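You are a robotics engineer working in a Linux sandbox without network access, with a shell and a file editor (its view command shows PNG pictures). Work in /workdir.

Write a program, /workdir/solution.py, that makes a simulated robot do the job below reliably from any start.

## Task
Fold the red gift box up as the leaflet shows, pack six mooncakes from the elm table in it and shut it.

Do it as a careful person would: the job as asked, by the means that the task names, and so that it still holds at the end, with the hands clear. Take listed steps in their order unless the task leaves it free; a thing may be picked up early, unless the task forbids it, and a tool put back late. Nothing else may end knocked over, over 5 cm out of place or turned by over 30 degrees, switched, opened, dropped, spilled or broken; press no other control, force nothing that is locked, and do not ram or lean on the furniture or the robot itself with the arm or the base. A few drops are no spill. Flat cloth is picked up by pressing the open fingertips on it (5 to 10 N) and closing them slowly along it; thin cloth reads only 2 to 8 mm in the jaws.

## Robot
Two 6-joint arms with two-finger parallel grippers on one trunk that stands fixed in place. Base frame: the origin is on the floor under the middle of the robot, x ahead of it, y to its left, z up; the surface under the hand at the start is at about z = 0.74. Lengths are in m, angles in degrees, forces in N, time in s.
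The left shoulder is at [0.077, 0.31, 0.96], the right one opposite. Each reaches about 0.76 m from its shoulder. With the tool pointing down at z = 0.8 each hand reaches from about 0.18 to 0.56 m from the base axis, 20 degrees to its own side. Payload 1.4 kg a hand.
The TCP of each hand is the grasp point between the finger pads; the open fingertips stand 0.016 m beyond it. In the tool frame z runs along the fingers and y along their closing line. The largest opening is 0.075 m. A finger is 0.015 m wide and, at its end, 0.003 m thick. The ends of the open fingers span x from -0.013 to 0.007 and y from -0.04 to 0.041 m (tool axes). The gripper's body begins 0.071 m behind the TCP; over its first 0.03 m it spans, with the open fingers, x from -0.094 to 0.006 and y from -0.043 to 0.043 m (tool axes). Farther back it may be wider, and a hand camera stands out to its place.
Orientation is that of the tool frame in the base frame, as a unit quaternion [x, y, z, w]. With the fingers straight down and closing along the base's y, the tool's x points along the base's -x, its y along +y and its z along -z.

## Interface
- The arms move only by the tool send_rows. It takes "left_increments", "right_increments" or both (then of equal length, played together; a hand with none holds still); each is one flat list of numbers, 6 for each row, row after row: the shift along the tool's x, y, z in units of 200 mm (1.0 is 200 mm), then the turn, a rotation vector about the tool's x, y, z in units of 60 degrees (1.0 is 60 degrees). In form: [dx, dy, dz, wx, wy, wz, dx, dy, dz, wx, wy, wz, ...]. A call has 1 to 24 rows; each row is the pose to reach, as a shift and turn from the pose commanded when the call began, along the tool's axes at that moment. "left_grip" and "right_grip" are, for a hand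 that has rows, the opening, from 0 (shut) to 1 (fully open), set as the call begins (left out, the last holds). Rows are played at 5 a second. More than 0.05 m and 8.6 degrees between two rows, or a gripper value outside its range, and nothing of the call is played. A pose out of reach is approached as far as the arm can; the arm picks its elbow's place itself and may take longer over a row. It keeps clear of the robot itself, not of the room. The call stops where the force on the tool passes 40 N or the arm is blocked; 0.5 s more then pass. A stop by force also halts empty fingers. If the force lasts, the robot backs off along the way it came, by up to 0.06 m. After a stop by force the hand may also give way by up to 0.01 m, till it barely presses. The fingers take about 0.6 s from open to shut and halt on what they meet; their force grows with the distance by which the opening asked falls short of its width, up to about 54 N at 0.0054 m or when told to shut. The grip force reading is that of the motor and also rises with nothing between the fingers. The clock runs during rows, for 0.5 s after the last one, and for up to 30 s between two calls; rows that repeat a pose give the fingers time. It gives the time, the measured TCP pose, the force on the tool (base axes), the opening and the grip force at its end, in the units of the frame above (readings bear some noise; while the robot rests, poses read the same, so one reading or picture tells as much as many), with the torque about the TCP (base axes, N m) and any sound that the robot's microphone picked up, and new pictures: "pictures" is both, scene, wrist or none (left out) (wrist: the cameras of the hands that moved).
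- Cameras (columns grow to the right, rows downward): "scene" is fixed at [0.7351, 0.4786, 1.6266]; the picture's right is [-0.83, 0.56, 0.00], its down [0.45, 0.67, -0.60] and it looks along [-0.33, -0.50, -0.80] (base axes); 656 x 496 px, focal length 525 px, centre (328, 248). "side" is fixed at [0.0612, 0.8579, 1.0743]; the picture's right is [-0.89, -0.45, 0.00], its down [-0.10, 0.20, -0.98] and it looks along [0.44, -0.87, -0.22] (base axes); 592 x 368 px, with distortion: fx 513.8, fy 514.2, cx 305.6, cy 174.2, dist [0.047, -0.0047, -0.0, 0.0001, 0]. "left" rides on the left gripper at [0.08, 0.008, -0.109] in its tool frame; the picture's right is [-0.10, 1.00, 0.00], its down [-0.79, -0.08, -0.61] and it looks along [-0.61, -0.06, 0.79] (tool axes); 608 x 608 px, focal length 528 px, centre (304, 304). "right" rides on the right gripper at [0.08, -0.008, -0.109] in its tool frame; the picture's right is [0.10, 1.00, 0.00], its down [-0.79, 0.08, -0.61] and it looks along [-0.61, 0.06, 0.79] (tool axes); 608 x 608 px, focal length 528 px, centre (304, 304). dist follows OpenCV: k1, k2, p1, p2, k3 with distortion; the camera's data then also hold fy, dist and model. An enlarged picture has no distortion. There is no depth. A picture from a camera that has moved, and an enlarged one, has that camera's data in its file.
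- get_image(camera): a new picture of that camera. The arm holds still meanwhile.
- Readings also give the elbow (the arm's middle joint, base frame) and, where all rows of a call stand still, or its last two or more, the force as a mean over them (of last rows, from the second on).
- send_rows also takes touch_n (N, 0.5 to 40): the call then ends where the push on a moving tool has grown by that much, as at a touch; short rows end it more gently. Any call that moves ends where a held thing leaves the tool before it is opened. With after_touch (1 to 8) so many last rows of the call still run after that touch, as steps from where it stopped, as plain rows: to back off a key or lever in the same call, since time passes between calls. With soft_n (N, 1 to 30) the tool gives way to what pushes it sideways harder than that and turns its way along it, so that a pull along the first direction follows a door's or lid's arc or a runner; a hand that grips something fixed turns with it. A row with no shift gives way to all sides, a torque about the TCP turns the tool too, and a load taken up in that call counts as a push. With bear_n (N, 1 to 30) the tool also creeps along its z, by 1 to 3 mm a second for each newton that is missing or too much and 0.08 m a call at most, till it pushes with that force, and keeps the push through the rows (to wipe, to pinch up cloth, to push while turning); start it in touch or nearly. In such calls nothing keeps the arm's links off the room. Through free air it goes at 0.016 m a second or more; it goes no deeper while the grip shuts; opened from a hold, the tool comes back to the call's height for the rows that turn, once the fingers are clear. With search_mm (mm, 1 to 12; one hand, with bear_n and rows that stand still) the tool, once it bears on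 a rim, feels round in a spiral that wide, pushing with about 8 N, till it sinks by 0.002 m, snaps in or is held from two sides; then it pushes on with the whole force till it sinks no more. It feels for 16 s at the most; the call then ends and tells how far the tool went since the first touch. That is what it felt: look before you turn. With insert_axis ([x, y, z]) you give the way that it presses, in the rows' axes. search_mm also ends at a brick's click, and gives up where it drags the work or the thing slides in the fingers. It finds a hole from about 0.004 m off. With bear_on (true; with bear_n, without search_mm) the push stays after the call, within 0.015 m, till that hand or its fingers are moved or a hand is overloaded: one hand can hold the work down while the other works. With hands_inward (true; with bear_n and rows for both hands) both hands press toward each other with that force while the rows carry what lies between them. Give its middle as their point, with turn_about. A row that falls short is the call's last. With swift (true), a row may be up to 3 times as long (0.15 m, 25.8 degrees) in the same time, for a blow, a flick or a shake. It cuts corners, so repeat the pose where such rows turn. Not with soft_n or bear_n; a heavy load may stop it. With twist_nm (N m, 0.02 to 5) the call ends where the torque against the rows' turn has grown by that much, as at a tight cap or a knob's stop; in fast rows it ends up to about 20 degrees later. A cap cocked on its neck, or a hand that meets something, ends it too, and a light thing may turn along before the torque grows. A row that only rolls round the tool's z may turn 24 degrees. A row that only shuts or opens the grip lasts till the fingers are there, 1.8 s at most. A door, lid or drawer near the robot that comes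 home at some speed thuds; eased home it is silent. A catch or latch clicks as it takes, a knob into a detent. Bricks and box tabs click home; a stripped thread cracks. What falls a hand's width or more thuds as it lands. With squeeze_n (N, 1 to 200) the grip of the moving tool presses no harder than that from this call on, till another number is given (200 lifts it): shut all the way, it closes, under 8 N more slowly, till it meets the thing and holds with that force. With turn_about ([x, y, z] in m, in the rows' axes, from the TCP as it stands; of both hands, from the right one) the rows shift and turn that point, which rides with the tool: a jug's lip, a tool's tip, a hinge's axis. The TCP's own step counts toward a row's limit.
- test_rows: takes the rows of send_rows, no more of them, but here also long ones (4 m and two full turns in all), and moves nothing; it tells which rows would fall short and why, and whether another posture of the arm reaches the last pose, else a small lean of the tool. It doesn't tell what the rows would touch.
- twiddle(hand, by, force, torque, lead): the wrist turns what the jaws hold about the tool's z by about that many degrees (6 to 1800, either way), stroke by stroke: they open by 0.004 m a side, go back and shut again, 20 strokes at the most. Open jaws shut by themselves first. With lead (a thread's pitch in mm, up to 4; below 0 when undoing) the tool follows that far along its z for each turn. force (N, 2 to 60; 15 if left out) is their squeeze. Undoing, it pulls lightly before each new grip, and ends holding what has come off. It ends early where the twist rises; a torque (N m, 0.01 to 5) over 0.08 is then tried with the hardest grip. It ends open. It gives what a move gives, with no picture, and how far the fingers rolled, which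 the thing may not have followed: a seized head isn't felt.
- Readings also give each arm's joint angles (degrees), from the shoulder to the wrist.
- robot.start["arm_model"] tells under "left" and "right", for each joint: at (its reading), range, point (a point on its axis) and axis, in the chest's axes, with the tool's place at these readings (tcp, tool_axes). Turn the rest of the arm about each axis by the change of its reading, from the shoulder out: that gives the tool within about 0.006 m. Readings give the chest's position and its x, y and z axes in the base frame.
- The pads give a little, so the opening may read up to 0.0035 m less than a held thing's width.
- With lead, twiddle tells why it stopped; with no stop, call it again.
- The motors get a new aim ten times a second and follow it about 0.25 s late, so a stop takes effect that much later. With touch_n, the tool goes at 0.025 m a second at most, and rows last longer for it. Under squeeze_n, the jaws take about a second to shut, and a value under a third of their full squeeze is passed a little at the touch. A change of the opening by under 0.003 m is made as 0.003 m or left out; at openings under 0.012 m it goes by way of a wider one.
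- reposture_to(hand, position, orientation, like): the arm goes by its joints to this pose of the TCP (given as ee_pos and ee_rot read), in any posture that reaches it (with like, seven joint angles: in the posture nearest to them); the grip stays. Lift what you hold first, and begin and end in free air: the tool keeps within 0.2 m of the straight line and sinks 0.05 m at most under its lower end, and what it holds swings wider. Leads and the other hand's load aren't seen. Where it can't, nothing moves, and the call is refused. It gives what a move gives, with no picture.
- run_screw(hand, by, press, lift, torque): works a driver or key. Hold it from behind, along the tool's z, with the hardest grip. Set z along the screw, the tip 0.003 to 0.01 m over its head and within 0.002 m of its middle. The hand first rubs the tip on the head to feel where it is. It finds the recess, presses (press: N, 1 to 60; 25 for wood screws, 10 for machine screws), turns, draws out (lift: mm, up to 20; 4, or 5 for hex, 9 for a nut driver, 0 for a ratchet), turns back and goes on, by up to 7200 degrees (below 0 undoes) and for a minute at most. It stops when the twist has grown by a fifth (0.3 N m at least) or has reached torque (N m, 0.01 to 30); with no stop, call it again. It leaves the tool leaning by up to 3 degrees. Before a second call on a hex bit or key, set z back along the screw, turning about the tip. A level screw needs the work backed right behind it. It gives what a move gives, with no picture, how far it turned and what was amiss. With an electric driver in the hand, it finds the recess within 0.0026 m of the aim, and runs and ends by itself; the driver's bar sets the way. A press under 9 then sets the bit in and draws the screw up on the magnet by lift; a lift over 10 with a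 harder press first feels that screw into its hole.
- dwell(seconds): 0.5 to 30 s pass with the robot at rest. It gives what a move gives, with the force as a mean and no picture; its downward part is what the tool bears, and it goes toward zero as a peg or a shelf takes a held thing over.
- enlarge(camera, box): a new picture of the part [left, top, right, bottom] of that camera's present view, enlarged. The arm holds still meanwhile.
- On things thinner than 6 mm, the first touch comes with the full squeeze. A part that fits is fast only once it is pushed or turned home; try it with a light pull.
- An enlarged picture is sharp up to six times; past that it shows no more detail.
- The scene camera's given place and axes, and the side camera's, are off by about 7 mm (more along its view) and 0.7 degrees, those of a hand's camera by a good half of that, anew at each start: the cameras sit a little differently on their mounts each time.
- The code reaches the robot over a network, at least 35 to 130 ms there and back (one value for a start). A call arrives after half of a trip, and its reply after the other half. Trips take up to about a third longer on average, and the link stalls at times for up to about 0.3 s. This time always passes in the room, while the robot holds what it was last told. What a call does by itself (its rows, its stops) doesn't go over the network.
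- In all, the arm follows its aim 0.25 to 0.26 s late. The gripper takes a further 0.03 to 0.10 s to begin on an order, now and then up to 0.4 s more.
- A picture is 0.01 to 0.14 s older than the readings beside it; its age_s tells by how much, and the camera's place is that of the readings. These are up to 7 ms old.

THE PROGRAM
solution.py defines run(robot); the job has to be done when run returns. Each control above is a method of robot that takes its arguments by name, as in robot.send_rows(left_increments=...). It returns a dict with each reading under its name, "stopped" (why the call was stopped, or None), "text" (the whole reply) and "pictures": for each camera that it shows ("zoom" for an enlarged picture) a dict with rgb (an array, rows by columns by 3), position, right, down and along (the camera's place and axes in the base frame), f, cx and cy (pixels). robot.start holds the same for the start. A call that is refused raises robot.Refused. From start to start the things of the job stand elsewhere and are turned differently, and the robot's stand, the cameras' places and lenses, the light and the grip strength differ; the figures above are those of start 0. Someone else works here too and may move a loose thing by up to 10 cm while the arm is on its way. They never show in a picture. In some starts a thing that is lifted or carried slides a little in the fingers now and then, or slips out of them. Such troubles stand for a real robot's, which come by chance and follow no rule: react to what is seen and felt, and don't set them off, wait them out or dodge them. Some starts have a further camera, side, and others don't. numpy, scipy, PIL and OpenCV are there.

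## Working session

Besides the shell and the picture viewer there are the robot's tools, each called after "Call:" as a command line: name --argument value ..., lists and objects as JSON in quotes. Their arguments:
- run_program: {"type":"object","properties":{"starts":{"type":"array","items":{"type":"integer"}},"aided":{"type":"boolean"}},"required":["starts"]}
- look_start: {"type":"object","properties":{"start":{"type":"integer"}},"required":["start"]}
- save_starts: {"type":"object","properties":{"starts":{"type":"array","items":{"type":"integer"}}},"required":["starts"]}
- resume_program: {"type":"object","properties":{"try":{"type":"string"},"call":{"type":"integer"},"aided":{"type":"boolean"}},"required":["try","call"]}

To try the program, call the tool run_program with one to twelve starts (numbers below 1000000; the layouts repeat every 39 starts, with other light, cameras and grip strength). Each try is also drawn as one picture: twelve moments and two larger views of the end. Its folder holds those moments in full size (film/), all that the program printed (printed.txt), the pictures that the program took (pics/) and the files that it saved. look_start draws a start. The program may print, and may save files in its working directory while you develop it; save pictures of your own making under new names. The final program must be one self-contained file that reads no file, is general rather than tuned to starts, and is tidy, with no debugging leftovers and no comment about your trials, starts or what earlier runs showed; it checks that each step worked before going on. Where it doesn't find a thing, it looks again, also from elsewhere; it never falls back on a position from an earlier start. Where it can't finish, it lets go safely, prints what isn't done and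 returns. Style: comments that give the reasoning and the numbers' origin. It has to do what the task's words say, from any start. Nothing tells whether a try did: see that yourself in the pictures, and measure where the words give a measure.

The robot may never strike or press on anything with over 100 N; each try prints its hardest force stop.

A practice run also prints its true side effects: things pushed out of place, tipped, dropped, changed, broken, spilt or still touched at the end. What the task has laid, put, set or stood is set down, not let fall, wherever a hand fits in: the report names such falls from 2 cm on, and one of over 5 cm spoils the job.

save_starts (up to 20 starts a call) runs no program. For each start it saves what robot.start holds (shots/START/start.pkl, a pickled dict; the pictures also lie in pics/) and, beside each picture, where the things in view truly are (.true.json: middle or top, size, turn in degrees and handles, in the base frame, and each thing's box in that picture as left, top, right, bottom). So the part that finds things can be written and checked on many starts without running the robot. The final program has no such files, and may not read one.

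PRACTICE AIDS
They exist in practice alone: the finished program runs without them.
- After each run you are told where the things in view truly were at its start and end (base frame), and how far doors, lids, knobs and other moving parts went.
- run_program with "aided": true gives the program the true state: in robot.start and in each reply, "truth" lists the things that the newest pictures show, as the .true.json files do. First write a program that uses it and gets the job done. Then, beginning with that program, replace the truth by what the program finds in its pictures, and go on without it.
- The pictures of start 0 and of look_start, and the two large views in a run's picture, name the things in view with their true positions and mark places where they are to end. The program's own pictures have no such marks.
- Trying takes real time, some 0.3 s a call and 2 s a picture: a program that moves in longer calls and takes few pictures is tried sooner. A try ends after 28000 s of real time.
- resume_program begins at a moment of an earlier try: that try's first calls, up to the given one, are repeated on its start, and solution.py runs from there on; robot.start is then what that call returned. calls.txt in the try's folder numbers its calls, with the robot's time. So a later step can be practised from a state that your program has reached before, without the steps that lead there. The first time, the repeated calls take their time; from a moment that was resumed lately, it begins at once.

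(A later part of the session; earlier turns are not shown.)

```bash
cd /workdir; cat dev/rig0.py dev/rig1.py dev/rig2.py
```

```text
import pickle,re
class H:
    pass
class Rig:
    def __init__(self,robot,saved=None):
        self.robot=robot; self.log=[]; self.n=0
        s=robot.start
        self.h={}
        if saved:
            saved=pickle.loads(saved); self.__dict__.update({k:v for k,v in saved.items() if k!='h'})
            b=Belief(); b.__dict__=self.b; self.b=b
            for k,d in list(self.cams.items()): v=View.__new__(View); v.__dict__=d; self.cams[k]=v
        else:
            self.model=s['arm_model']; self.chest=pose(np.array(s['chest axes']).T,s['chest position'])
        for side in SIDES:
            h=H(); h.side=side; h.chain=Chain(self.model[side],self.chest); self.h[side]=h
        self.take(s)
        for side in SIDES:
            self.h[side].cmd=saved['h'][side] if saved else self.h[side].read.copy()
        self.out=open('out.txt','w')
    def say(self,*a):
        print(self.n,*[np.round(x,4).tolist() if isinstance(x,(np.ndarray,float,np.floating)) else x for x in a],file=self.out,flush=True)
    def checkpoint(self,name):
        d={k:v for k,v in self.__dict__.items() if k not in('robot','log','h','out','last')}
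        d['h']={s:self.h[s].cmd for s in SIDES}
        d['b']=d['b'].__dict__; d['cams']={k:v.__dict__ for k,v in d['cams'].items()}; pickle.dump(d,open('cp_%s.pkl'%name,'wb')); self.say('checkpoint',name,'call',self.n)
    def take(self,r):
        self.last=r
        for side,h in self.h.items():
            if side+'_ee_pos' in r:
                h.read=pose(Rotation.from_quat(r[side+'_ee_rot']).as_matrix(),r[side+'_ee_pos'])
                h.q=np.array(r[side+'_joint angles'])[h.chain.used]
                h.force=np.array(r.get(side+'_mean force',r[side+'_ft_force'])); h.width=r[side+'_width']; h.torque=np.array(r[side+'_wrist_torque'])
    def call(self,name,**kw):
        r=getattr(self.robot,name)(**kw); self.n+=1
        self.take(r)
        if r.get('stopped'): self.say('STOPPED',r['stopped'])
        for k in r:
            if 'sound' in k or 'heard' in k: self.say(k,r[k])
        self.log.append(dict(B=getattr(self,'B',None),rest=dict(getattr(self,'rest',{})),now=dict(getattr(self,'now',{})),n=self.n,name=name,kw=kw,r={k:v for k,v in r.items() if k!='pictures'},cmd={s:h.cmd.copy() for s,h in self.h.items()},read={s:h.read.copy() for s,h in self.h.items()},q={s:h.q.copy() for s,h in self.h.items()}))
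        return r
    def dump(self):
        pickle.dump(self.log,open('log.pkl','wb'))
    def line(self,A,B,step=0.03,deg=7.0):
        d,a=gap(A,B); n=max(1,int(np.ceil(max(d/step,a/deg))))
        return [blend(A,B,(k+1)/n) for k in range(n)]
    def play(self,paths,grips=None,pictures='none',**kw):
        n=max(len(p) for p in paths.values())
        paths={s:list(p)+[p[-1]]*(n-len(p)) for s,p in paths.items()}
        for k in range(0,n,24):
            args=dict(kw); 
            for s,p in paths.items():
                h=self.h[s]; back=inverse(h.cmd); rows=[]
                for T in p[k:k+24]:
                    D=back@T; rows+=list(D[:3,3]/0.2)+list(rotvec(D[:3,:3])/np.radians(60))
                args[s+'_increments']=[float(v) for v in rows]
                h.cmd=p[k:k+24][-1].copy()
                if grips and s in grips and k==0: args[s+'_grip']=grips[s]
            if k+24>=n and pictures!='none': args['pictures']=pictures
            r=self.call('send_rows',**args)
            for key in [key for key in r if 'out of reach' in key]:
                m=re.search(r'take that pose.*short by ([0-9.]+) m and ([0-9.]+) deg',r[key])
                if m and float(m[1])<0.005 and float(m[2])<5: self.say('benign',r.pop(key))
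            if r['stopped'] or any('out of reach' in k for k in r):
                for s in paths: self.h[s].cmd=self.h[s].read.copy()
                break
        return r
    def go(self,side,*targets,step=0.03,deg=7.0,grip=None,hold=0,**kw):
        path=[];A=self.h[side].cmd
        for T in targets:
            m=self.h[side].chain.margin(T)
            if m<0: self.say('UNREACHABLE',side,T[:3,3],m)
            path+=self.line(A,T,step,deg);A=T
        return self.play({side:path+[A]*hold},None if grip is None else {side:grip},**kw)
    def radial(self,side,p,tilt=0,roll=0,lean=0):
        c=self.h[side].chain
        u=np.array(p,float)-c.point[0];u[2]=0;u=unit(u)
        R=turn(u,lean)@aim(u*np.sin(np.radians(tilt))-Z*np.cos(np.radians(tilt)),-u)@turn(Z,roll)
        return pose(R,p)
def truth_box(r):
    for t in r['truth']:
        if t['name']=='red gift box': return pose(turn(Z,t['yaw']),[t['centre'][0],t['centre'][1],0.74])
def angles(r):
    return {t['name'][13:]:t['now'] for t in r.get('truth',[]) if 'now' in t}

KJ=np.array([80,80,80,10,10,10.])
TIP=pose(None,[0,0,0.016])
def P(R,x,y,z): return pose(R,np.array([x,y,z])/1000)
def dirn(az,tilt):
    a,t=np.radians([az,tilt]); return np.array([np.cos(a)*np.sin(t),np.sin(a)*np.sin(t),-np.cos(t)])
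def hor(az): return dirn(az,90)
class Short(Exception): pass
class Rig2(Rig):
    def view(self,cam,r=None):
        r=r or self.last; v=View(r['pictures'][cam]); v.hand=None
        if cam in SIDES:
            h=self.h[cam]; v.hand=h; v.q=h.chain.joints(h.read); v.mount=inverse(h.read)@v.T; v.width=h.width
        return v
    def fresh(self,side):
        i=self.b.part[side,'play']; self.b.x[i]=0; self.b.forget(i,self.b.spread[i])
    def calibrate(self):
        b=self.b=Belief(); B=truth_box(self.robot.start)
        b['box']=[*B[:3,3],0,0,np.arctan2(B[1,0],B[0,0])]; b.forget(b.part['box'],[.001,.001,.0005,.001,.001,.005])
        self.B=B
        for side,sg in (('left',1),('right',-1)):
            self.go(side,self.radial(side,[0.25,0.4*sg,0.95]))
        for side,sg in (('left',1),('right',-1)):
            for (y,z,tilt,roll) in ((40-sg*110,200,15,0),(40-sg*60,170,25,50*sg),(40-sg*110,130,15,-40*sg)):
                p=apply(B,[0,y/1000,z/1000]); p[0]=min(p[0],0.42)
                self.go(side,self.radial(side,p,tilt,roll),grip=1,hold=1,pictures='wrist')
                self.fresh(side); v=self.view(side)
                self.say(side,b.see_fingertips(v),see_flat(b,v),np.degrees(b[side,'zero']).round(1),(b[side,'mount']*1000).round(1))
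            self.fresh(side)
            self.go(side,self.radial(side,[0.25,0.4*sg,0.95]))
        self.B=b.box()
    def corr(self,side,T,sign):
        h=self.h[side]; q=h.chain.joints(T)
        if q is None: raise RuntimeError('unreachable %s %s'%(side,T[:3,3]))
        return h.chain.forward(q+sign*self.b.joint_errors(h,q))
    def w(self,side,T,F=(0,0,0),off=(0,0,0)):
        c=self.h[side].chain; W=self.corr(side,self.B@T@inverse(TIP),-1); q=c.joints(W); p,a=c.lines(q)
        return c.forward(q+np.degrees(np.cross(a,apply(W,TIP[:3,3]+off)-p)@(self.B[:3,:3]@np.array(F,float))/KJ))
    def at(self,side): return inverse(self.B)@self.corr(side,self.h[side].read,1)@TIP
    def check(self,r):
        bad=[v for k,v in r.items() if 'out of reach' in k]
        if bad: self.say('SHORT',bad); self.call('get_image',camera='scene'); raise Short()
    def mv(self,side,*Ts,quiet=False,**kw):
        r=self.go(side,*[self.w(side,T) for T in Ts],**kw); self.check(r)
        if not quiet: self.rep(side,r,Ts[-1])
        return r
    def push(self,side,T,F,step=0.008,hold=1,off=(0,0,0),**kw):
        r=self.go(side,self.w(side,T,F,off),step=step,hold=hold,**kw); self.check(r); self.rep(side,r,T); return r
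    def rep(self,side,r,T):
        a=self.at(side); tb=truth_box(r) if 'truth' in r else None
        self.say(side[0],(T[:3,3]*1000).round().astype(int),'err',((a-T)[:3,3]*1000).round(1),'F',(self.B[:3,:3].T@self.h[side].force).round(1),'M',(self.B[:3,:3].T@self.h[side].torque).round(2),'rot',np.degrees(rotvec(a[:3,:3]@T[:3,:3].T)).round(1),'w',round(self.h[side].width*1000,1),r.get(side+'_grasp_force'),{k:round(v) for k,v in angles(r).items() if abs(v)>0.5} or '',*(['box',((inverse(self.B)@tb)[:2,3]*1000).round().astype(int),round(angle_about(self.B[:3,0],tb[:3,0],Z)),[t['tilt'] for t in r['truth'] if t['name']=='red gift box'][0]] if tb is not None else []))
    def zoom(self,p,half=0.12,cam='scene'):
        v=View(self.robot.start['pictures'][cam]) if cam in self.robot.start.get('pictures',{}) and not hasattr(self,'cams') else self.cams[cam]
        w=apply(self.B,np.array(p)/1000); c=v.project(w); s=half*v.f/np.linalg.norm(w-v.T[:3,3])
        return self.call('enlarge',camera=cam,box=[float(x) for x in (c[0]-s*1.3,c[1]-s,c[0]+s*1.3,c[1]+s)])
    def keepcams(self):
        self.cams={k:{a:b for a,b in v.items() if a!='rgb'} for k,v in self.robot.start['pictures'].items()}
        self.cams={k:View(v) for k,v in self.cams.items()}
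def start(robot):
    g=Rig2(robot,SAVED)
    if SAVED is None: g.keepcams(); g.calibrate(); g.checkpoint('cal')
    return g
def run(robot):
    g=start(robot)
    try: work(g)
    except Short: pass
    finally: g.dump()
def both(g,paths,tag='',**kw):
    """paths: side -> list of (T,F,off) in box frame"""
    P_={}
    for s,p in paths.items():
        A=g.h[s].cmd; out=[]
        for T,F,off in p:
            W=g.w(s,T,F,off); out+=g.line(A,W,kw.get('step',0.02),6); A=W
        P_[s]=out
    kw.pop('step',None)
    hold=kw.pop('hold',0); n=max(len(p) for p in P_.values())
    for s,p in P_.items():
        if len(p)<n:
            q=[g.h[s].cmd]+p; P_[s]=[blend(q[min(int(u),len(p)-1)],q[min(int(u),len(p)-1)+1],u-min(int(u),len(p)-1)) for u in np.linspace(0,len(p),n+1)[1:]]
        P_[s]=P_[s]+P_[s][-1:]*hold
    r=g.play(P_,**kw); g.check(r)
    o=[tag]
    for s,p in paths.items():
        a=g.at(s); T=p[-1][0]
        o+=[s[0],'err',((a-T)[:3,3]*1000).round().astype(int),'F',est_force(g,s).round().astype(int)]
    tb=truth_box(r) if 'truth' in r else None
    if tb is not None: o+=['box',((inverse(g.B)@tb)[:2,3]*1000).round().astype(int),round(angle_about(g.B[:3,0],tb[:3,0],Z))]+[(round(t['centre'][2]*1000-741),t['tilt']) for t in r['truth'] if t['name']=='red gift box']
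    g.say(*o,short(angles(r)))
    return r
def short(a): return ' '.join('%s=%d'%(''.join(w[0] for w in k.split()) if ' ' in k else k,round(v)) for k,v in sorted(a.items()) if abs(v)>0.5)
def est_force(g,s):
    h=g.h[s]; c=h.chain; q=c.joints(h.read); p,a=c.lines(q); J=np.cross(a,apply(h.read,TIP[:3,3])-p)
    w=1/np.array([.5,.5,.5,.1,.1,.1]); tau=KJ*np.radians(c.joints(h.cmd)-q)
    return g.B[:3,:3].T@np.linalg.lstsq(J*w[:,None],tau*w,rcond=None)[0]


class Short(Exception):
    pass


class Key:
    """A pose of the fingertips in the box frame, and what holds there."""

    def __init__(self, T, width=0.0, force=(0, 0, 0), at=(0, 0, 0), folds=None, touch=(), floor=np.eye(4)):
        self.T, self.width, self.folds, self.touch, self.floor = T, width, folds or {}, touch, floor
        self.force, self.at = np.array(force, float), np.array(at, float)

    def but(self, shift=(0, 0, 0), back=0.0, **changes):
        other = copy.copy(self)
        other.T = pose(None, shift) @ self.T @ pose(None, -back * Z)
        other.__dict__.update(changes)
        return other


def heading(azimuth, tilt=90):
    a, t = np.radians([azimuth, tilt])
    return np.array([np.cos(a) * np.sin(t), np.sin(a) * np.sin(t), -np.cos(t)])


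def on_panel(name, along, out, up=0.0):
    """A point of the flat blank by its place along a crease, out from it and over the card's middle."""
    _, point, axis, _ = PANELS[name]
    return point + along * axis + out * np.cross(Z, axis) + up * Z


def grasp(name, along, out, slant, flip):
    """The fingers on a flat panel's faces, pointing at its crease and slanted along it."""
    axis = PANELS[name][2]
    z = turn(Z, slant) @ np.cross(axis, Z)
    return pose(np.column_stack([np.cross(flip * Z, z), flip * Z, z]), on_panel(name, along, out))


class Cell(Rig):
    def view(self,cam,r=None):
        r=r or self.last; v=View(r['pictures'][cam]); v.hand=None
        if cam in SIDES:
            h=self.h[cam]; v.hand=h; v.q=h.chain.joints(h.read); v.mount=inverse(h.read)@v.T; v.width=h.width
        return v

    def take(self,r):
        Rig.take(self,r)
        if not hasattr(self,'now'): self.now={}
        self.now.update(true_folds(r))

    def truly(self, side, T, sign=1):
        """From the tool pose that is read to the true one, or back."""
        h = self.h[side]
        q = h.chain.joints(T)
        return None if q is None else h.chain.forward(q + sign * self.b.joint_errors(h, q))

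    def at(self, side):
        return inverse(self.B) @ self.truly(side, self.h[side].read) @ TIP

    def angles_for(self, side, key, exact=True):
        """True and commanded joint angles for a key: the soft joints give its force by their lag."""
        h = self.h[side]
        W = self.B @ key.T
        q = h.chain.joints(W @ inverse(TIP))
        if q is None:
            return None, None
        command = q - self.b.joint_errors(h, q) if exact else q
        if np.any(key.force):
            p, a = h.chain.lines(q)
            torques = np.cross(a, apply(W, key.at) - p) @ self.B[:3, :3] @ key.force
            command = command + np.degrees(torques / STIFFNESS)
        return q, command

    def balls(self, side, q, width):
        chain = self.h[side].chain
        return np.vstack([hand_balls(chain.forward(q) @ TIP, width), arm_balls(chain, q)])

    def body(self, side):
        h = self.h[side]
        return np.vstack([coarse(self.balls(side, h.chain.joints(T), h.width)) for T in (h.read, h.cmd)])

    def placed(self, folds):
        key = tuple(round({**self.rest, **folds}.get(name, 0)) for name in CREASES)
        if key not in self.cache:
            self.cache[key] = np.array(list(fold(dict(zip(CREASES, key))).values()))
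        return self.cache[key]

    def room(self, side, keys, enough=-9.0, explain=False):
        """The smallest margin along these keys, 1 where all is ample, and the balls that they sweep."""
        chain, worst, swept, why = self.h[side].chain, 9.0, [], None
        for key in keys:
            q, command = self.angles_for(side, key, False)
            if q is None:
                return (-9.0, 'reach') if explain else (-9.0, None)
            both = np.array([q, command])
            spare = np.minimum(both - chain.range[:, 0], chain.range[:, 1] - both).min(0)
            margins = {'joints': ((spare - [3, 3, 12, 3, 8, 3]) / [12, 12, 25, 12, 12, 12]).min()}
            margins['lag'] = (20.5 - abs(command - q).max()) / 4
            if min(margins.values()) > enough:
                balls = self.balls(side, q, key.width)
                aimed = self.balls(side, command, key.width) if np.any(key.force) else balls
                swept += [coarse(balls), coarse(aimed)]
                local = np.column_stack([apply(inverse(self.B), balls[:, :3]), balls[:, 3]])[:-8]
                # The fingers' ends are meant to touch; farther back an error of angle counts for more.
                back = np.linalg.norm(local[:, :3] - key.T[:3, 3], axis=1) - key.width / 2
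                need = np.interp(back, [0.01, 0.1], [0.002, 0.012])
                rest = np.ones(len(local), bool)
                rest[:12] = rest[36:48] = False
                margins['trunk'] = (from_trunk(aimed[:-8]) - 0.006) / 0.02
                margins['table'] = ((local[:, 2] - local[:, 3]) / need)[rest].min()
                if len(self.things):
                    margins['things'] = between(balls[:-6], self.things) / 0.02
                spaces = from_panels(key.floor @ self.placed(key.folds), local) / need
                for name, d in zip(NAMES, spaces):
                    margins[name] = d[2 * len(FINGER):].min() if name in key.touch else d[rest].min() if key.touch else d.min()
            if min(margins.values()) < worst:
                worst = min(margins.values()); why = min(margins, key=margins.get), keys.index(key)
            if worst < enough:
                break
        if explain: return round(worst,2), why
        return worst, np.vstack(swept) if swept else None

    def rank(self, make, grid, sides=SIDES, top=12, must=True):
        """The roomiest ways to do a step, of all that the grid of its parameters spans."""
        found, enough = [], -1.5
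        for side, *values in itertools.product(sides, *grid):
            keys = make(*values)
            worst, swept = self.room(side, keys, enough)
            if worst > enough:
                found.append((min(worst, 1) + 0.1 * min(worst, 2), side, values, keys, swept))
                if len(found) > top:
                    found = sorted(found, key=lambda f: -f[0])[:top]
                    enough = max(enough, min(found[-1][0] / 1.1, 0.99))
        if not found and must: self.say('NOTHING'); raise Short()
        return sorted(found, key=lambda f: -f[0])

    def check(self,r):
        bad=[v for k,v in r.items() if 'out of reach' in k]
        if bad: self.say('SHORT',bad); self.call('get_image',camera='scene'); raise Short()

    def joint_path(self, side, ends, step=0.03, turn_step=7.0, joint_step=20, start=None):
        """Rows through commanded joint angles."""
        h = self.h[side]
        path, q = [], h.chain.joints(h.cmd) if start is None else start
        for end in ends:
            probe = [h.chain.forward(q + (end - q) * u) for u in np.linspace(0, 1, 7)]
            d, a = np.max([gap(A, B) for A, B in zip(probe, probe[1:])], 0) * 6
            count = max(1, int(np.ceil(max(d / step, a / turn_step, abs(end - q).max() / joint_step))))
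            path += [h.chain.forward(q + (end - q) * (k + 1) / count) for k in range(count)]
            q = end
        return path

    def do(self, side, *keys, step=0.02, turn_step=6.0, joint_step=20, grip=None, hold=0, tag=None, **options):
        ends = [self.angles_for(side, key)[1] for key in keys]
        if any(e is None for e in ends): self.say('UNREACHABLE',tag); raise Short()
        for _ in range(4):
            path = self.joint_path(side, ends, step, turn_step, joint_step)
            r = self.play({side: path + path[-1:] * int(hold)}, None if grip is None else {side: min(grip / JAWS, 1)}, **options)
            if len(ends) > 1 or 'left the tool' not in (r['stopped'] or ''): break
        self.check(r)
        if tag is not None: self.report(side, keys[-1], tag)
        return r

    def report(self, side, key, tag):
        r=self.last; tb=truth_box(r) if 'truth' in r else None
        o=[tag,side[0],'err',((self.at(side)-key.T)[:3,3]*1000).round().astype(int),'F',est_force(self,side).round().astype(int),'w',round(self.h[side].width*1000),round(r.get(side+'_grasp_force',0))]
        if tb is not None: o+=['box',((inverse(self.B)@tb)[:2,3]*1000).round().astype(int),round(angle_about(self.B[:3,0],tb[:3,0],Z))]+[(round(t['centre'][2]*1000-741),t['tilt']) for t in r['truth'] if t['name']=='red gift box']
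        self.say(*o,short(angles(r)))

    def travel(self, side, key, grip=None, **options):
        """To a key through free air: straight by the joints where that is clear, else over the top."""
        h = self.h[side]
        here, other = self.at(side), self.body(SIDES[side == "left"])
        width = max(h.width, key.width)
        best = None
        for height, aside in itertools.product((0, 0.08, 0.13, 0.19, 0.25), (0, 0.12)):
            stops = [Key(T, width).but((0, 0, max(height - T[2, 3], 0))) for T in (here, key.T)]
            if aside:
                middle = (self.B @ stops[0].T)[:3, 3] / 2 + (self.B @ stops[1].T)[:3, 3] / 2
                stops.insert(1, Key(inverse(self.B) @ self.radial(side, [min(middle[0], 0.4), 0.3 * np.sign(h.chain.point[0, 1]), max(middle[2], 0.88)]), width))
            ends = [self.angles_for(side, k)[1] for k in stops + [key]]
            stops, ends = [k for k, e in zip(stops, ends) if e is not None], [e for e in ends if e is not None]
            path = self.joint_path(side, ends, 0.02, 12)
            probes = [Key(inverse(self.B) @ self.truly(side, T) @ TIP, width) for T in path[1:-2]] or [key]
            worst, swept = self.room(side, probes)
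            score = min(worst, between(swept, other) / 0.06, 0.8) - height - aside if swept is not None else -9
            if best is None or score > best[0]:
                best = score, stops, height, aside
            if score > 0.79 - height - aside:
                break
        if best[0] < 0: self.say('TIGHT TRAVEL',side,best[0],best[2:])
        return self.do(side, *best[1], key, step=0.04, turn_step=7.5, grip=key.width if grip is None else grip, **options)

    def park(self, side):
        sign = np.sign(self.h[side].chain.point[0, 1])
        self.travel(side, Key(inverse(self.B) @ self.radial(side, [0.3, 0.36 * sign, 0.93]), self.h[side].width))

    def sync(self, *cams):
        for cam in cams or ('scene',):
            r = self.call('get_image', camera=cam)
            if truth_box(r) is not None: self.B = truth_box(r)
        self.rest.update(self.now); self.say('sync',self.B[:2,3],round(np.degrees(np.arctan2(self.B[1,0],self.B[0,0]))),' '.join('%s=%d'%(ABBR[k],round(v)) for k,v in self.rest.items() if abs(v)>0.5))

    def zoom(self,p=(0,0,0),half=0.16,cam='scene'):
        v=self.cams[cam]; w=apply(self.B,np.array(p)/1000); c=v.project(w); s=half*v.f/np.linalg.norm(w-v.T[:3,3])
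        return self.call('enlarge',camera=cam,box=[float(x) for x in (max(c[0]-s*1.3,0),max(c[1]-s,0),min(c[0]+s*1.3,2*v.centre[0]),min(c[1]+s,2*v.centre[1]))])

    calibrate=Rig2.calibrate; fresh=Rig2.fresh; keepcams=Rig2.keepcams

TRUE={'front wall':'front','wall top':'rim','inner wall':'inner','back wall':'back','lid':'lid','lid flap':'flap'}
for n_,s_ in (('right',1),('left',-1)): TRUE.update({n_+' side':('side',s_),n_+' front ear':('front ear',s_),n_+' back ear':('back ear',s_),n_+' lid wing':('wing',s_)})
ABBR={v:(''.join(w[0] for w in k.split()) if ' ' in k else k) for k,v in TRUE.items()}
def true_folds(r): return {TRUE[k]:v for k,v in angles(r).items()}
def run(robot):
    g=Cell(robot,SAVED); g.cache={}
    if SAVED is None: g.keepcams(); g.calibrate()
    if not hasattr(g,'rest'): g.rest={}
    if not hasattr(g,'things'): g.things=np.zeros((0,4))
    if SAVED is None:
        g.things=np.array([[*t['centre'],0.027] for t in robot.start['truth'] if t['name']=='mooncake']); g.checkpoint('cal')
    import time; t0=time.time()
    try: work(g)
    except Short: pass
    finally: g.say('real',round(time.time()-t0),'cpu',round(time.process_time())); g.cache={}; g.checkpoint('end'); g.dump()
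```

```bash
cd /workdir; cat dev/vis.py dev/est.py dev/flat.py; for f in e33 e35 e36 e38 off; do echo "## $f"; cat dev/$f.py; done; cat dev/x.sh dev/y.sh dev/last.sh dev/mk.sh
```

```text
# The blank in its own frame (m): origin under the middle of the floor panel, y toward the lid.
CARD = 0.0027
HALF_OUTLINE = np.array([
    (0, 285.6), (75.5, 285.6), (87, 253.1), (92.5, 253.1), (92.5, 245.9), (125, 233.5), (125, 157.4),
    (117.9, 143.5), (110.7, 132.9), (101.9, 124.4), (96.9, 122.1), (92.6, 121.1), (92.6, 115.3),
    (96.4, 115.3), (96.4, 70.7), (99.9, 70.7), (99.9, 118.8), (125.6, 118.8), (135.6, 98.9),
    (135.6, 70.7), (137.5, 70.7), (137.5, -70.7), (135.6, -70.7), (135.6, -104.8), (125.7, -124.8),
    (100, -124.8), (100, -70.7), (97.9, -70.7), (97.9, -117), (94.1, -117), (90.9, -162),
    (70.6, -162), (69.1, -164.9), (37.4, -164.9), (35.9, -162), (0, -162)]) / 1000
HALF_SLOT = np.array([(35, -65.9), (35, -70.7), (71.5, -70.7), (71.5, -65.9), (35, -65.9)]) / 1000


def redness(rgb):
    """log(R B / G^2): about 1.2 on the card, 0 on grey, below 0 on wood and pastry."""
    c = np.log(cv2.GaussianBlur(rgb.astype(np.float32), (0, 0), 0.8) + 6)
    return c[..., 0] + c[..., 2] - 2 * c[..., 1]


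def sample(image, pixels):
    p = np.asarray(pixels, np.float32)
    flat = p.reshape(-1, p.shape[-2], 2) if p.ndim > 2 else p[None]
    out = cv2.remap(image, flat[..., 0], flat[..., 1], cv2.INTER_LINEAR, borderMode=cv2.BORDER_REPLICATE)
    return out.reshape(p.shape[:-1] + image.shape[2:])


def outline_points(spacing=0.004):
    pts, out, seg = [], [], []
    k = 0
    for line in (HALF_OUTLINE, HALF_SLOT):
        for a, b in zip(line[:-1], line[1:]):
            length = np.linalg.norm(b - a)
            n = int(length / spacing)
            d = (b - a) / length
            for s in (np.arange(n) + 0.5) / max(n, 1):
                for m in (1, -1):
                    p = a + s * (b - a)
                    pts.append((m * p[0], p[1], CARD)); out.append((-m * d[1], d[0], 0)); seg.append(k)
            k += 1
    return np.array(pts), np.array(out), np.array(seg)


def finger_apex(view, guess):
    """The pixel of a fingertip's top in a hand picture, near a guess; None where it isn't clear."""
    red = cv2.GaussianBlur(view.rgb[..., 0].astype(np.float32), (0, 0), 0.7)
    u, v = np.round(guess).astype(int)
    left, top = u - 55, v - 45
    patch = cv2.resize(red[top:v + 60, left:u + 55], None, fx=4, fy=4, interpolation=cv2.INTER_LINEAR)
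    dark, bright = np.percentile(patch[-80:], 8), np.percentile(patch[:160], 10)
    if bright < 1.5 * dark + 15:
        return None
    _, labels, stats, _ = cv2.connectedComponentsWithStats((patch < (dark + bright) / 2).astype(np.uint8))
    rows, columns = np.nonzero(labels == 1 + stats[1:, cv2.CC_STAT_AREA].argmax())
    first = rows.min()
    cap = (rows >= first + 16) & (rows < first + 32)
    if first == 0 or not cap.any() or not 24 < cap.sum() / 16 < 80:
        return None
    # The cap's area gives its top more finely than its first row does.
    height = np.count_nonzero(rows < first + 24) / (cap.sum() / 16)
    return np.array([left + (columns[cap].mean() + 0.5) / 4 - 0.5, top + (first + 24 - height) / 4 - 0.5])


# ---------------------------------------------------------------------------------------------
# What the robot knows: one Gaussian over the arms' errors, the cameras' mounts and the box.

APEX = np.array([4.8, 2.0, 16.0]) * MM   # a shut finger's top as its camera sees it, tool axes


class Belief:
    def __init__(self):
        spreads = {"scene": [0.008, 0.008, 0.015, 0.012, 0.012, 0.012],
                   "box": [0.1, 0.1, 0.0005, 0.001, 0.001, 0.5],
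                   "folds": [0.002] * len(CREASES)}
        for side in SIDES:
            spreads[side, "zero"] = np.radians([0.7] * 6)
            spreads[side, "sag"] = np.radians([0, 0.04, 0.05, 0.15, 0.15, 0])
            spreads[side, "play"] = np.radians([0.15, 0.2, 0.15, 0.2, 0.25, 0.25])
            spreads[side, "mount"] = [0.004, 0.004, 0.008, 0.007, 0.007, 0.007]
        ends = np.cumsum([len(v) for v in spreads.values()])
        self.part = {k: np.arange(e - len(v), e) for (k, v), e in zip(spreads.items(), ends)}
        self.spread = np.concatenate(list(spreads.values())) + 1e-7
        self.x = np.zeros(ends[-1])
        self.P = np.diag(self.spread ** 2)
        for side in SIDES:
            self[side, "sag"] = np.radians([0, 0.04, 0.05, 0.12, 0.1, 0])

    def __getitem__(self, key):
        return self.x[self.part[key]]

    def __setitem__(self, key, value):
        self.x[self.part[key]] = value

    def forget(self, index, spread):
        self.P[index, :] = self.P[:, index] = 0
        self.P[index, index] = np.square(spread)

    def loosen(self, index, spread):
        self.P[index, index] += np.square(spread)

    def box(self):
        b = self["box"]
        return pose(rot([b[3], b[4], 0]) @ rot(b[5] * Z), b[:3])

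    def folds(self):
        return dict(zip(CREASES, np.degrees(self["folds"])))

    def crease(self, name):
        return self.part["folds"][CREASES.index(name)]

    def joint_errors(self, hand, q):
        side = hand.side
        return np.degrees(self[side, "zero"] + self[side, "play"]
                          + self[side, "sag"] * hand.chain.weight_torques(q))

    def camera(self, view):
        """A picture's true camera pose, and each unknown's effect on it as (index, v, w) twists."""
        if view.hand is None:
            key, T, twists = "scene", view.T @ nudge(self["scene"]), []
        else:
            side, chain = view.hand.side, view.hand.chain
            key, q = (side, "mount"), view.q + self.joint_errors(view.hand, view.q)
            T = chain.forward(q) @ view.mount @ nudge(self[key])
            load = chain.weight_torques(view.q)
            twists = [(self.part[side, name][j], gain * np.cross(p, a), gain * a)
                      for j, (p, a) in enumerate(zip(*chain.lines(q)))
                      for name, gain in (("zero", 1), ("play", 1), ("sag", load[j]))]
        for k, a in enumerate(T[:3, :3].T):
            twists += [(self.part[key][k], a, 0 * a), (self.part[key][k + 3], np.cross(T[:3, 3], a), a)]
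        return T, twists

    def solve(self, measure, prior, rounds=3):
        """Gauss-Newton from the present mean; measure() gives weighted residuals and slopes."""
        information = np.linalg.inv(self.P / np.outer(self.spread, self.spread))
        for _ in range(rounds):
            r, J = measure()
            J = J * self.spread
            H = information + J.T @ J
            self.x = self.x - self.spread * np.linalg.solve(H, J.T @ r + information @ ((self.x - prior) / self.spread))
        return np.linalg.inv(H) * np.outer(self.spread, self.spread)

    def see_fingertips(self, view):
        """Tie the hand's camera to the fingers by the pixels of their open tips."""
        key = (view.hand.side, "mount")
        tips = np.array([APEX * [1, s, 1] + s * view.width / 2 * Y for s in (1, -1)])
        found = [finger_apex(view, p) for p in view.project(tips, view.mount @ nudge(self[key]))]
        if found[0] is None or found[1] is None:
            return False

        def residuals(six):
            return (view.project(tips, view.mount @ nudge(six)) - found).ravel() / 0.6

        def measure():
            J = np.zeros((4, len(self.x)))
            r = residuals(self[key])
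            J[:, self.part[key]] = np.array([residuals(self[key] + 1e-6 * e) - r for e in np.eye(6)]).T / 1e-6
            return r, J

        prior = self.x.copy()
        P = self.solve(measure, prior)
        if np.abs(residuals(self[key])).max() > 2.5:
            self.x = prior
            return False
        self.P = P
        return True

    def slopes(self, view, points, panels, normals):
        """Pixels of points of the blank, and how each unknown moves them along image normals."""
        T, twists = self.camera(view)
        B, placed = self.box(), fold(self.folds())
        motions = np.array([B @ placed[name] for name in NAMES])
        world = np.einsum("nij,nj->ni", motions[panels, :3, :3], points) + motions[panels, :3, 3]
        local = apply(inverse(T), world)
        depth = np.maximum(local[:, 2:], 1e-3)
        g = np.hstack([normals, -(normals * local[:, :2]).sum(1, keepdims=True) / depth]) * view.f / depth
        g = g @ T[:3, :3].T
        moment = np.cross(world, g)
        J = np.zeros((len(points), len(self.x)))
        for index, v, w in twists:
            J[:, index] = -(g @ v + moment @ w)
        J[:, self.part["box"]] = np.hstack([g, np.cross(world - B[:3, 3], g)])
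        for name in CREASES:
            _, point, axis, _ = PANELS[name]
            M = motions[NAMES.index(name)]
            carried = np.array([name in lineage(other) for other in NAMES])[panels]
            J[:, self.crease(name)] = carried * (np.cross(world - apply(M, point), g) @ (M[:3, :3] @ axis))
        return view.project(world, T), J


def finger_mask(belief, view):
    m = np.zeros(view.rgb.shape[:2], np.uint8)
    if view.hand is not None:
        C = view.mount @ nudge(belief[view.hand.side, "mount"])
        for s in (1, -1):
            pts = np.array([(7, -1, 18), (7, 6, 18), (-10, -1, 18), (-10, 6, 18), (8, -1, -60), (8, 28, -60), (-94, -1, -55), (-94, 28, -55)]) * MM
            pts = (pts + Y * view.width / 2) * [1, s, 1]
            cv2.fillConvexPoly(m, cv2.convexHull(view.project(pts, C).astype(np.int32)), 1)
        m[int(view.project([0.012, 0, -0.05], C)[1]):] = 1
    return m


def see_flat(belief, view, ranges=(24, 12, 8, 5, 3, 2)):
    red, mask = redness(view.rgb), finger_mask(belief, view)
    prior = belief.x.copy()
    size = np.array(view.rgb.shape[1::-1])
    pts = EDGE_AT + CARD * Z
    for reach in ranges:
        T, _ = belief.camera(view)
        placed = fold(belief.folds()); B = belief.box()
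        M = np.array([B @ placed[n] for n in NAMES])[EDGE_PANEL]
        at = lambda q: view.project(np.einsum("nij,nj->ni", M[:, :3, :3], q) + M[:, :3, 3], T)
        p = at(pts); t = at(pts + np.cross(EDGE_OUT, Z) * MM) - p
        n = np.stack([-t[:, 1], t[:, 0]], 1) / np.linalg.norm(t, axis=1)[:, None]
        n *= np.sign(((at(pts + EDGE_OUT * MM) - p) * n).sum(1))[:, None]
        s = np.arange(-reach - 2, reach + 2.01, 0.5)
        px = np.clip(p[:, None] + n[:, None] * s[None, :, None], -10, 1000)
        pr, mk = sample(red, px), sample(mask, px)
        g = (pr[:, :-8] - pr[:, 8:]) * (mk[:, :-8] == 0) * (mk[:, 8:] == 0) * (pr[:, :-8] > 0.6)
        k, val = g.argmax(1), g.max(1)
        ok = (p > 5).all(1) & (p < size - 5).all(1) & (val > 0.45) & (sample(mask, np.clip(p, -10, 1000)) == 0)
        w = np.clip(g - val[:, None] * 0.6, 0, None) * (abs(np.arange(g.shape[1])[None] - k[:, None]) < 6)
        e = (p + n * ((w * s[4:-4]).sum(1) / (w.sum(1) + 1e-9))[:, None])[ok]
        if ok.sum() < 10:
            belief.x = prior
            return 0, 9
        def measure():
            q, J = belief.slopes(view, pts[ok], EDGE_PANEL[ok], n[ok])
            r = ((q - e) * n[ok]).sum(1)
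            w = 1 / (max(1.5, reach / 3) * np.sqrt(1 + (r / max(0.7, reach / 3)) ** 2))
            measure.r = r
            return r * w, J * w[:, None]
        P = belief.solve(measure, prior)
    belief.P = P
    return int(ok.sum()), float(np.median(abs(measure.r)))
## e33
def work(g):
    g.things=np.array([[*p,0.753,0.027] for p in ((.487,-.297),(.638,-.2),(.501,.286),(.642,.145),(.407,-.313),(.353,.274))])
    drag(g, pose(turn(Z,194),[0.385,0.06,0.74]))
    g.park('left'); g.park('right')
    g.sync()
    near_side(g)
    g.sync()
    far_side(g)
    g.sync()
    g.zoom()
## e35
def work(g):
    side, second, hold = ears(g, 'back ear')
    g.do(second, hold[0].but(force=0*Z), hold[1])
    g.park('left')
    g.sync()
    side, second, hold = ears(g, 'front ear')
    g.park('left')
    g.sync()
    front_wall(g, hold)
    g.park('left')
    g.sync()
    roll(g, None)
    g.park('left')
    g.sync()
    g.zoom((0,-60,0),.1)
## e36
def work(g):
    side='left'
    R = Bite("front", 0, 0, -1).held({"front": 90}, 0).T[:3, :3]
    def key(outer, across, force):
        outer, across = np.array([0, *outer]) * MM, np.array([0, *across]) * MM
        return Key(pose(turn(X, angle_about(Y, across, X)) @ R, outer + across / 2), np.linalg.norm(across), (0, *force))
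    for k in (key((-76,25),(29,12),(2,-4)), key((-76,23),(29,4),(2,-8)), key((-76,19),(28,0),(1,-12)), key((-76,17),(24,0),(1,-12)), key((-76,16),(19,0),(1,-12)), key((-76,15),(14,0),(1,-12))):
        g.do(side,k,step=0.006,turn_step=3,hold=2,tag='down')
        g.do(side,k,grip=k.width,hold=2,tag='close',pictures='wrist')
    centre=key((-75.4,15),(9.4,0),(0,-10))
    g.do(side, centre, grip=0, squeeze_n=200, hold=4, tag='squeezed', pictures='wrist')
    g.do(side, centre.but(force=-22 * Z), step=0.006, hold=4, tag='pushed', pictures='wrist')
    g.do(side, centre.but(force=0 * Z), step=0.006, tag='eased')
    g.do(side, centre.but(force=0 * Z), grip=0.05, hold=3, tag='open', squeeze_n=200)
    g.do(side, centre.but(back=0.07, force=0 * Z), tag='up', pictures='wrist')
    g.park('left')
    g.sync()
    g.zoom((0,-60,0),.1)
## e38
def work(g):
    side='right'
    folds={'front':90,'rim':60,'inner':120}
    g.rest.update(folds); g.rest.update({NEAR:87,FAR:87})
    c=Bite('front',-.04,35,-1).held({'front':90},.02).but(.0034*Y,width=.009)
    mid=Key(g.at('left')).but(.012*Z)
    g.do('left',mid,grip=.014,squeeze_n=200,step=.004,hold=2,tag='loose')
    g.do('left',c,step=.006,turn_step=3,tag='moved')
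    g.do('left',c,grip=0,squeeze_n=20,hold=5,tag='clamped',pictures='wrist')
    def make(x,tilt,swing):
        k=bearing(g,side,np.array([x,-.069,.047]),tilt,swing,-30*Z,folds,('front','rim','inner',('front ear',1),('front ear',-1)))
        return [k,k.but(.04*Z,force=0*Z)]
    found=g.rank(make,[[-.08],[30,40,50],[20,40,60]],[side],top=60)
    left=g.body('left')
    found=sorted(found,key=lambda f:-min(f[0],between(f[4],left)/.05))
    g.say([(round(f[0],2),round(between(f[4],left),3),f[2]) for f in found[:4]])
    k,up=found[0][3]
    here=Key(g.at(side),.06)
    g.do(side,here.but(.08*Z))
    g.travel(side,up)
    g.do(side,k.but(force=-3*Z),step=.008,tag='on',pictures='both')
    for f in (10,18,26,34):
        g.do(side,k.but(force=-f*Z),step=.004,hold=4,tag='push %d'%f,pictures='wrist')
    g.do(side,k.but(force=0*Z),up,step=.01,tag='off',pictures='wrist')
    g.park(side)
    g.do('left', c, grip=0.05, hold=3, tag='open', squeeze_n=200,pictures='wrist')
    g.do('left', c.but(back=.07), tag='up',pictures='wrist')
    g.park('left'); g.sync(); g.zoom((0,-60,0),.1)
## off
# offline Cell for reach studies
import pickle,sys,time
SAVED=None
for f in 'core model shape vis est flat rig0 rig1 rig2 sk'.split(): exec(open('/workdir/dev/%s.py'%f).read())
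class R_: pass
def offline(n=32):
    r=R_(); r.start=pickle.load(open('/workdir/shots/%d/start.pkl'%n,'rb'))
    import os; os.chdir('/tmp'); g=Cell(r); os.chdir('/workdir'); g.cache={}; g.rest={}; g.things=np.zeros((0,4)); g.b=Belief(); g.out=sys.stdout
    return g
def place(g,x,y,yaw): g.B=pose(turn(Z,yaw),[x,y,.74])
#!/bin/bash
# x.sh experiment.py [checkpoint.pkl] -> solution.py
cd /workdir
if [ -n "$2" ]; then python3 -c "print('SAVED=',open('$2','rb').read())" > /tmp/saved.py; else echo "SAVED=None" > /tmp/saved.py; fi
dev/mk.sh dev/core.py dev/model.py dev/shape.py dev/vis.py dev/est.py dev/flat.py /tmp/saved.py dev/rig0.py dev/rig1.py dev/rig2.py $1
#!/bin/bash
# y.sh experiment.py runNumber call
cd /workdir
python3 - "$2" "$3" <<'P'
import sys,glob,pickle,re
d=glob.glob('runs/%03d_*'%int(sys.argv[1]))[0]; n=int(sys.argv[2])
cps=glob.glob(d+'/cp_*.pkl')
if cps: cp=pickle.load(open(cps[0],'rb'))
else: cp=pickle.loads(eval(re.search(r'^SAVED= ?(.*)$',open(d+'/solution.py').read(),re.M).group(1)))
e=[e for e in pickle.load(open(d+'/log.pkl','rb')) if e['n']==n][0]
cp['h']=e['cmd']; cp['n']=n
cp.update({k:e[k] for k in('B','rest','now') if k in e})
pickle.dump(cp,open('/tmp/cp.pkl','wb')); print(d)
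P
dev/x.sh "$1" /tmp/cp.pkl
#!/bin/bash
# show out.txt of the newest run and a montage of its pictures matching pattern $1
cd /workdir; d=$(ls -d runs/* | sort -V | tail -1); echo $d; cat $d/out.txt | sed 's/np.float64//g' | cut -c1-220; tail -5 $d/printed.txt
rm -f view/a.png; f=$(ls $d/pics/*.png | grep -v /000_ | grep -E "${1:-.}")
[ -n "$f" ] && python3 dev/mont.py view/a.png ${2:-4} ${3:-480} $f
#!/bin/bash
# usage: mk.sh file... ; concatenates into solution.py
cd /workdir; cat "$@" > solution.py; python3 -c "import ast;ast.parse(open('solution.py').read())"
```

```bash
cd /workdir; ls runs | tail -8; for r in 065 066 068; do echo "== $r"; cat runs/${r}_*/out.txt | sed 's/np.float64//g' | cut -c1-200; done
```

```text
061_start32
062_start32
063_start32
064_start32
065_start32
066_start32
067_start32
068_start32
== 065
136 down l err [0, 2, 4] F [0, 2, -5] w 33 0 box [0, 1] 0 (0, 0) fw=91 iw=97 lbe=-10 lfe=91 rbe=2 rfe=91 wt=9
137 close l err [0, 1, 3] F [0, 2, -5] w 31 5 box [0, 1] 0 (0, 0) fw=90 iw=102 lbe=-10 lfe=90 rbe=2 rfe=90 wt=8
138 down l err [0, 1, 8] F [0, 2, -11] w 30 1 box [0, 1] 0 (0, 0) fw=91 iw=104 lbe=-10 lfe=91 rbe=2 rfe=91 wt=12
139 close l err [0, 1, 8] F [0, 2, -11] w 30 1 box [0, 1] 0 (0, 0) fw=91 iw=104 lbe=-10 lfe=91 rbe=2 rfe=91 wt=12
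140 down l err [0, 2, 10] F [-1, 1, -16] w 31 2 box [0, 1] 0 (0, 0) fw=91 iw=108 lbe=-10 lfe=91 rbe=2 rfe=91 wt=15
141 close l err [0, 1, 9] F [-1, 1, -16] w 29 10 box [0, 1] 0 (0, 0) fw=90 iw=113 lbe=-10 lfe=90 rbe=2 rfe=90 wt=14
142 down l err [0, 3, 9] F [-1, 1, -16] w 28 4 box [0, 1] 0 (0, 0) fw=91 iw=114 lbe=-10 lfe=91 rbe=2 rfe=91 wt=16
143 close l err [0, 1, 8] F [0, 2, -16] w 25 13 box [0, 1] 0 (0, 0) fw=90 iw=119 lbe=-10 lfe=90 rbe=2 rfe=90 wt=17
144 down l err [0, 3, 9] F [-1, 1, -16] w 25 6 box [0, 1] 0 (0, 0) fw=90 iw=120 lbe=-10 lfe=90 rbe=2 rfe=90 wt=18
145 close l err [0, 1, 7] F [0, 1, -15] w 20 10 box [0, 1] 0 (0, 0) fw=90 iw=124 lbe=-10 lfe=90 rbe=2 rfe=90 wt=23
146 STOPPED stopped in row 3 (left hand): the held thing left the tool; the commanded pose is now the measured one
147 down l err [1, 1, -1] F [0, 1, -12] w 20 5 box [1, -1] 0 (0, 0) fw=90 iw=125 lbe=-10 lfe=90 rbe=2 rfe=90 wt=33
148 close l err [1, -2, -4] F [0, 1, -10] w 13 21 box [1, 0] 0 (0, 0) fw=91 iw=125 lbe=-10 lfe=90 rbe=2 rfe=90 wt=46
149 squeezed l err [0, -2, -4] F [0, 0, -8] w 8 55 box [1, 0] 0 (1, 0) fw=91 iw=122 lbe=-10 lfe=90 rbe=2 rfe=90 wt=57
150 pushed l err [1, -3, -6] F [0, 0, -20] w 8 55 box [1, 0] 0 (1, 0) fw=91 iw=122 lbe=-10 lfe=90 rbe=2 rfe=90 wt=58
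151 eased l err [0, -2, -3] F [0, 0, 1] w 8 55 box [1, 0] 0 (1, 0) fw=91 iw=121 lbe=-10 lfe=90 rbe=2 rfe=90 wt=58
152 open l err [0, -1, -5] F [0, 0, 2] w 50 0 box [1, 0] 0 (1, 0) fw=61 iw=74 lbe=-10 lfe=86 rbe=2 rfe=85 wt=31
153 up l err [0, -3, -6] F [0, 0, 3] w 50 0 box [1, 0] 0 (0, 0) fw=52 iw=74 lbe=-10 lfe=85 rbe=2 rfe=83 wt=31
155 sync [0.426, 0.046] -172 rbe=2 rs=85 rfe=83 fw=52 wt=31 iw=74 lfe=85 ls=87 llw=1 lbe=-10
156 real 101 cpu 2
156 checkpoint end call 156
== 066
152 loose l err [0, -2, -6] F [0, 0, 3] w 8 26 box [1, 0] 0 (1, 0) fw=91 iw=121 lbe=-10 lfe=90 rbe=2 rfe=90 wt=58
153 push 22 12 l err [1, -2, -1] F [0, 0, -11] w 8 26 box [1, 0] 0 (0, 0) fw=91 iw=120 lbe=-10 lfe=90 rbe=2 rfe=90 wt=59
154 push 22 22 l err [0, -3, -3] F [0, 0, -21] w 8 26 box [1, 0] 0 (0, 0) fw=91 iw=120 lbe=-10 lfe=90 rbe=2 rfe=90 wt=60
155 push 22 30 l err [1, -3, -4] F [0, 0, -28] w 8 26 box [1, 0] 0 (0, 0) fw=91 iw=119 lbe=-10 lfe=90 rbe=2 rfe=90 wt=60
156 loose l err [0, -3, -10] F [0, 0, 4] w 9 14 box [1, 0] 0 (2, 1) bw=1 fw=91 iw=119 lbe=-10 lfe=90 rbe=2 rfe=90 wt=60
157 push 14 12 l err [1, -2, -7] F [0, 0, -9] w 9 14 box [1, 0] 0 (0, 0) fw=91 iw=119 lbe=-10 lfe=90 rbe=2 rfe=90 wt=60
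158 push 14 22 l err [1, -3, -11] F [0, 0, -18] w 9 14 box [1, 0] 0 (0, 0) fw=91 iw=119 lbe=-10 lfe=90 rbe=2 rfe=90 wt=60
159 push 14 30 l err [1, -4, -12] F [0, 0, -25] w 9 14 box [1, 0] 0 (0, 0) fw=91 iw=119 lbe=-10 lfe=90 rbe=2 rfe=90 wt=60
161 eased l err [0, -2, -7] F [0, 0, 3] w 9 14 box [1, 0] 0 (1, 0) fw=91 iw=119 lbe=-10 lfe=90 rbe=2 rfe=90 wt=60
162 open l err [0, 2, -6] F [0, -1, 3] w 30 1 box [1, -1] 0 (0, 0) fw=88 iw=106 lbe=-10 lfe=89 rbe=2 rfe=89 wt=48
162 real 104 cpu 2
162 checkpoint end call 162
== 068
162 loose l err [-1, 1, -9] F [0, 0, 4] w 14 3 box [1, -2] 0 (2, 1) bw=1 fw=90 iw=118 lbe=-10 ls=88 rbe=2 rs=88 wt=53
163 moved l err [-8, 6, -2] F [5, -2, 7] w 14 3 box [26, 4] 6 (5, 3) bw=3 fw=90 iw=120 lbe=-10 ls=88 rbe=2 rs=88 wt=52
164 clamped l err [-5, -1, -4] F [5, 0, 6] w 9 16 box [31, -1] 4 (5, 2) bw=2 fw=91 iw=121 lbe=-10 ls=88 rfe=90 rs=88 wt=58
164 [((1.0), (0.036), [-0.08, 40, 40]), ((0.87), (0.002), [-0.08, 30, 20]), ((-0.11), (0.039), [-0.08, 50, 40]), ((-0.29), (0.014), [-0.08, 40, 20])]
167 on r err [-32, -15, 104] F [-7, -9, -21] w 0 42 box [38, -2] 1 (6, 2) fw=91 iw=120 ls=88 rbe=2 rfe=90 rs=88 wt=60
168 push 10 r err [-11, -1, 52] F [-5, -7, -22] w 0 42 box [38, -2] 1 (6, 2) fw=91 iw=120 lbe=-10 lfe=90 ls=88 rfe=90 rs=88 wt=60
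169 push 18 r err [12, 18, 1] F [-3, -5, -23] w 0 42 box [40, -3] 1 (5, 2) fw=91 iw=120 lbe=-10 lfe=90 ls=88 rfe=90 rs=88 wt=60
170 push 26 r err [10, 24, -15] F [-1, -3, -27] w 0 42 box [42, -2] 0 (5, 3) fw=91 iw=120 lbe=-10 lfe=90 ls=88 rfe=90 rs=88 wt=60
171 push 34 r err [8, 30, -25] F [0, -2, -33] w 0 42 box [43, -2] 0 (5, 3) fw=91 iw=120 lbe=-10 lfe=90 ls=88 rfe=90 rs=88 wt=60
173 off r err [-31, -13, 118] F [-7, -9, -19] w 0 42 box [44, -1] 0 (5, 2) fw=91 iw=120 ls=88 rbe=2 rfe=90 rs=88 wt=60
175 open l err [1, -2, -5] F [2, 0, 5] w 50 0 box [43, 3] -1 (1, 0) fw=55 iw=74 ls=87 rbe=2 rfe=84 rs=85 wt=34
176 up l err [-1, 1, -4] F [3, -1, 4] w 50 0 box [47, 6] 1 (0, 0) fw=52 iw=74 lbe=-10 ls=87 rbe=2 rs=85 wt=34
178 sync [0.381, 0.033] -171 rbe=2 rs=85 rfe=84 fw=52 wt=34 iw=74 lfe=90 ls=87 llw=1 lbe=-10
179 real 154 cpu 7
179 checkpoint end call 179
```

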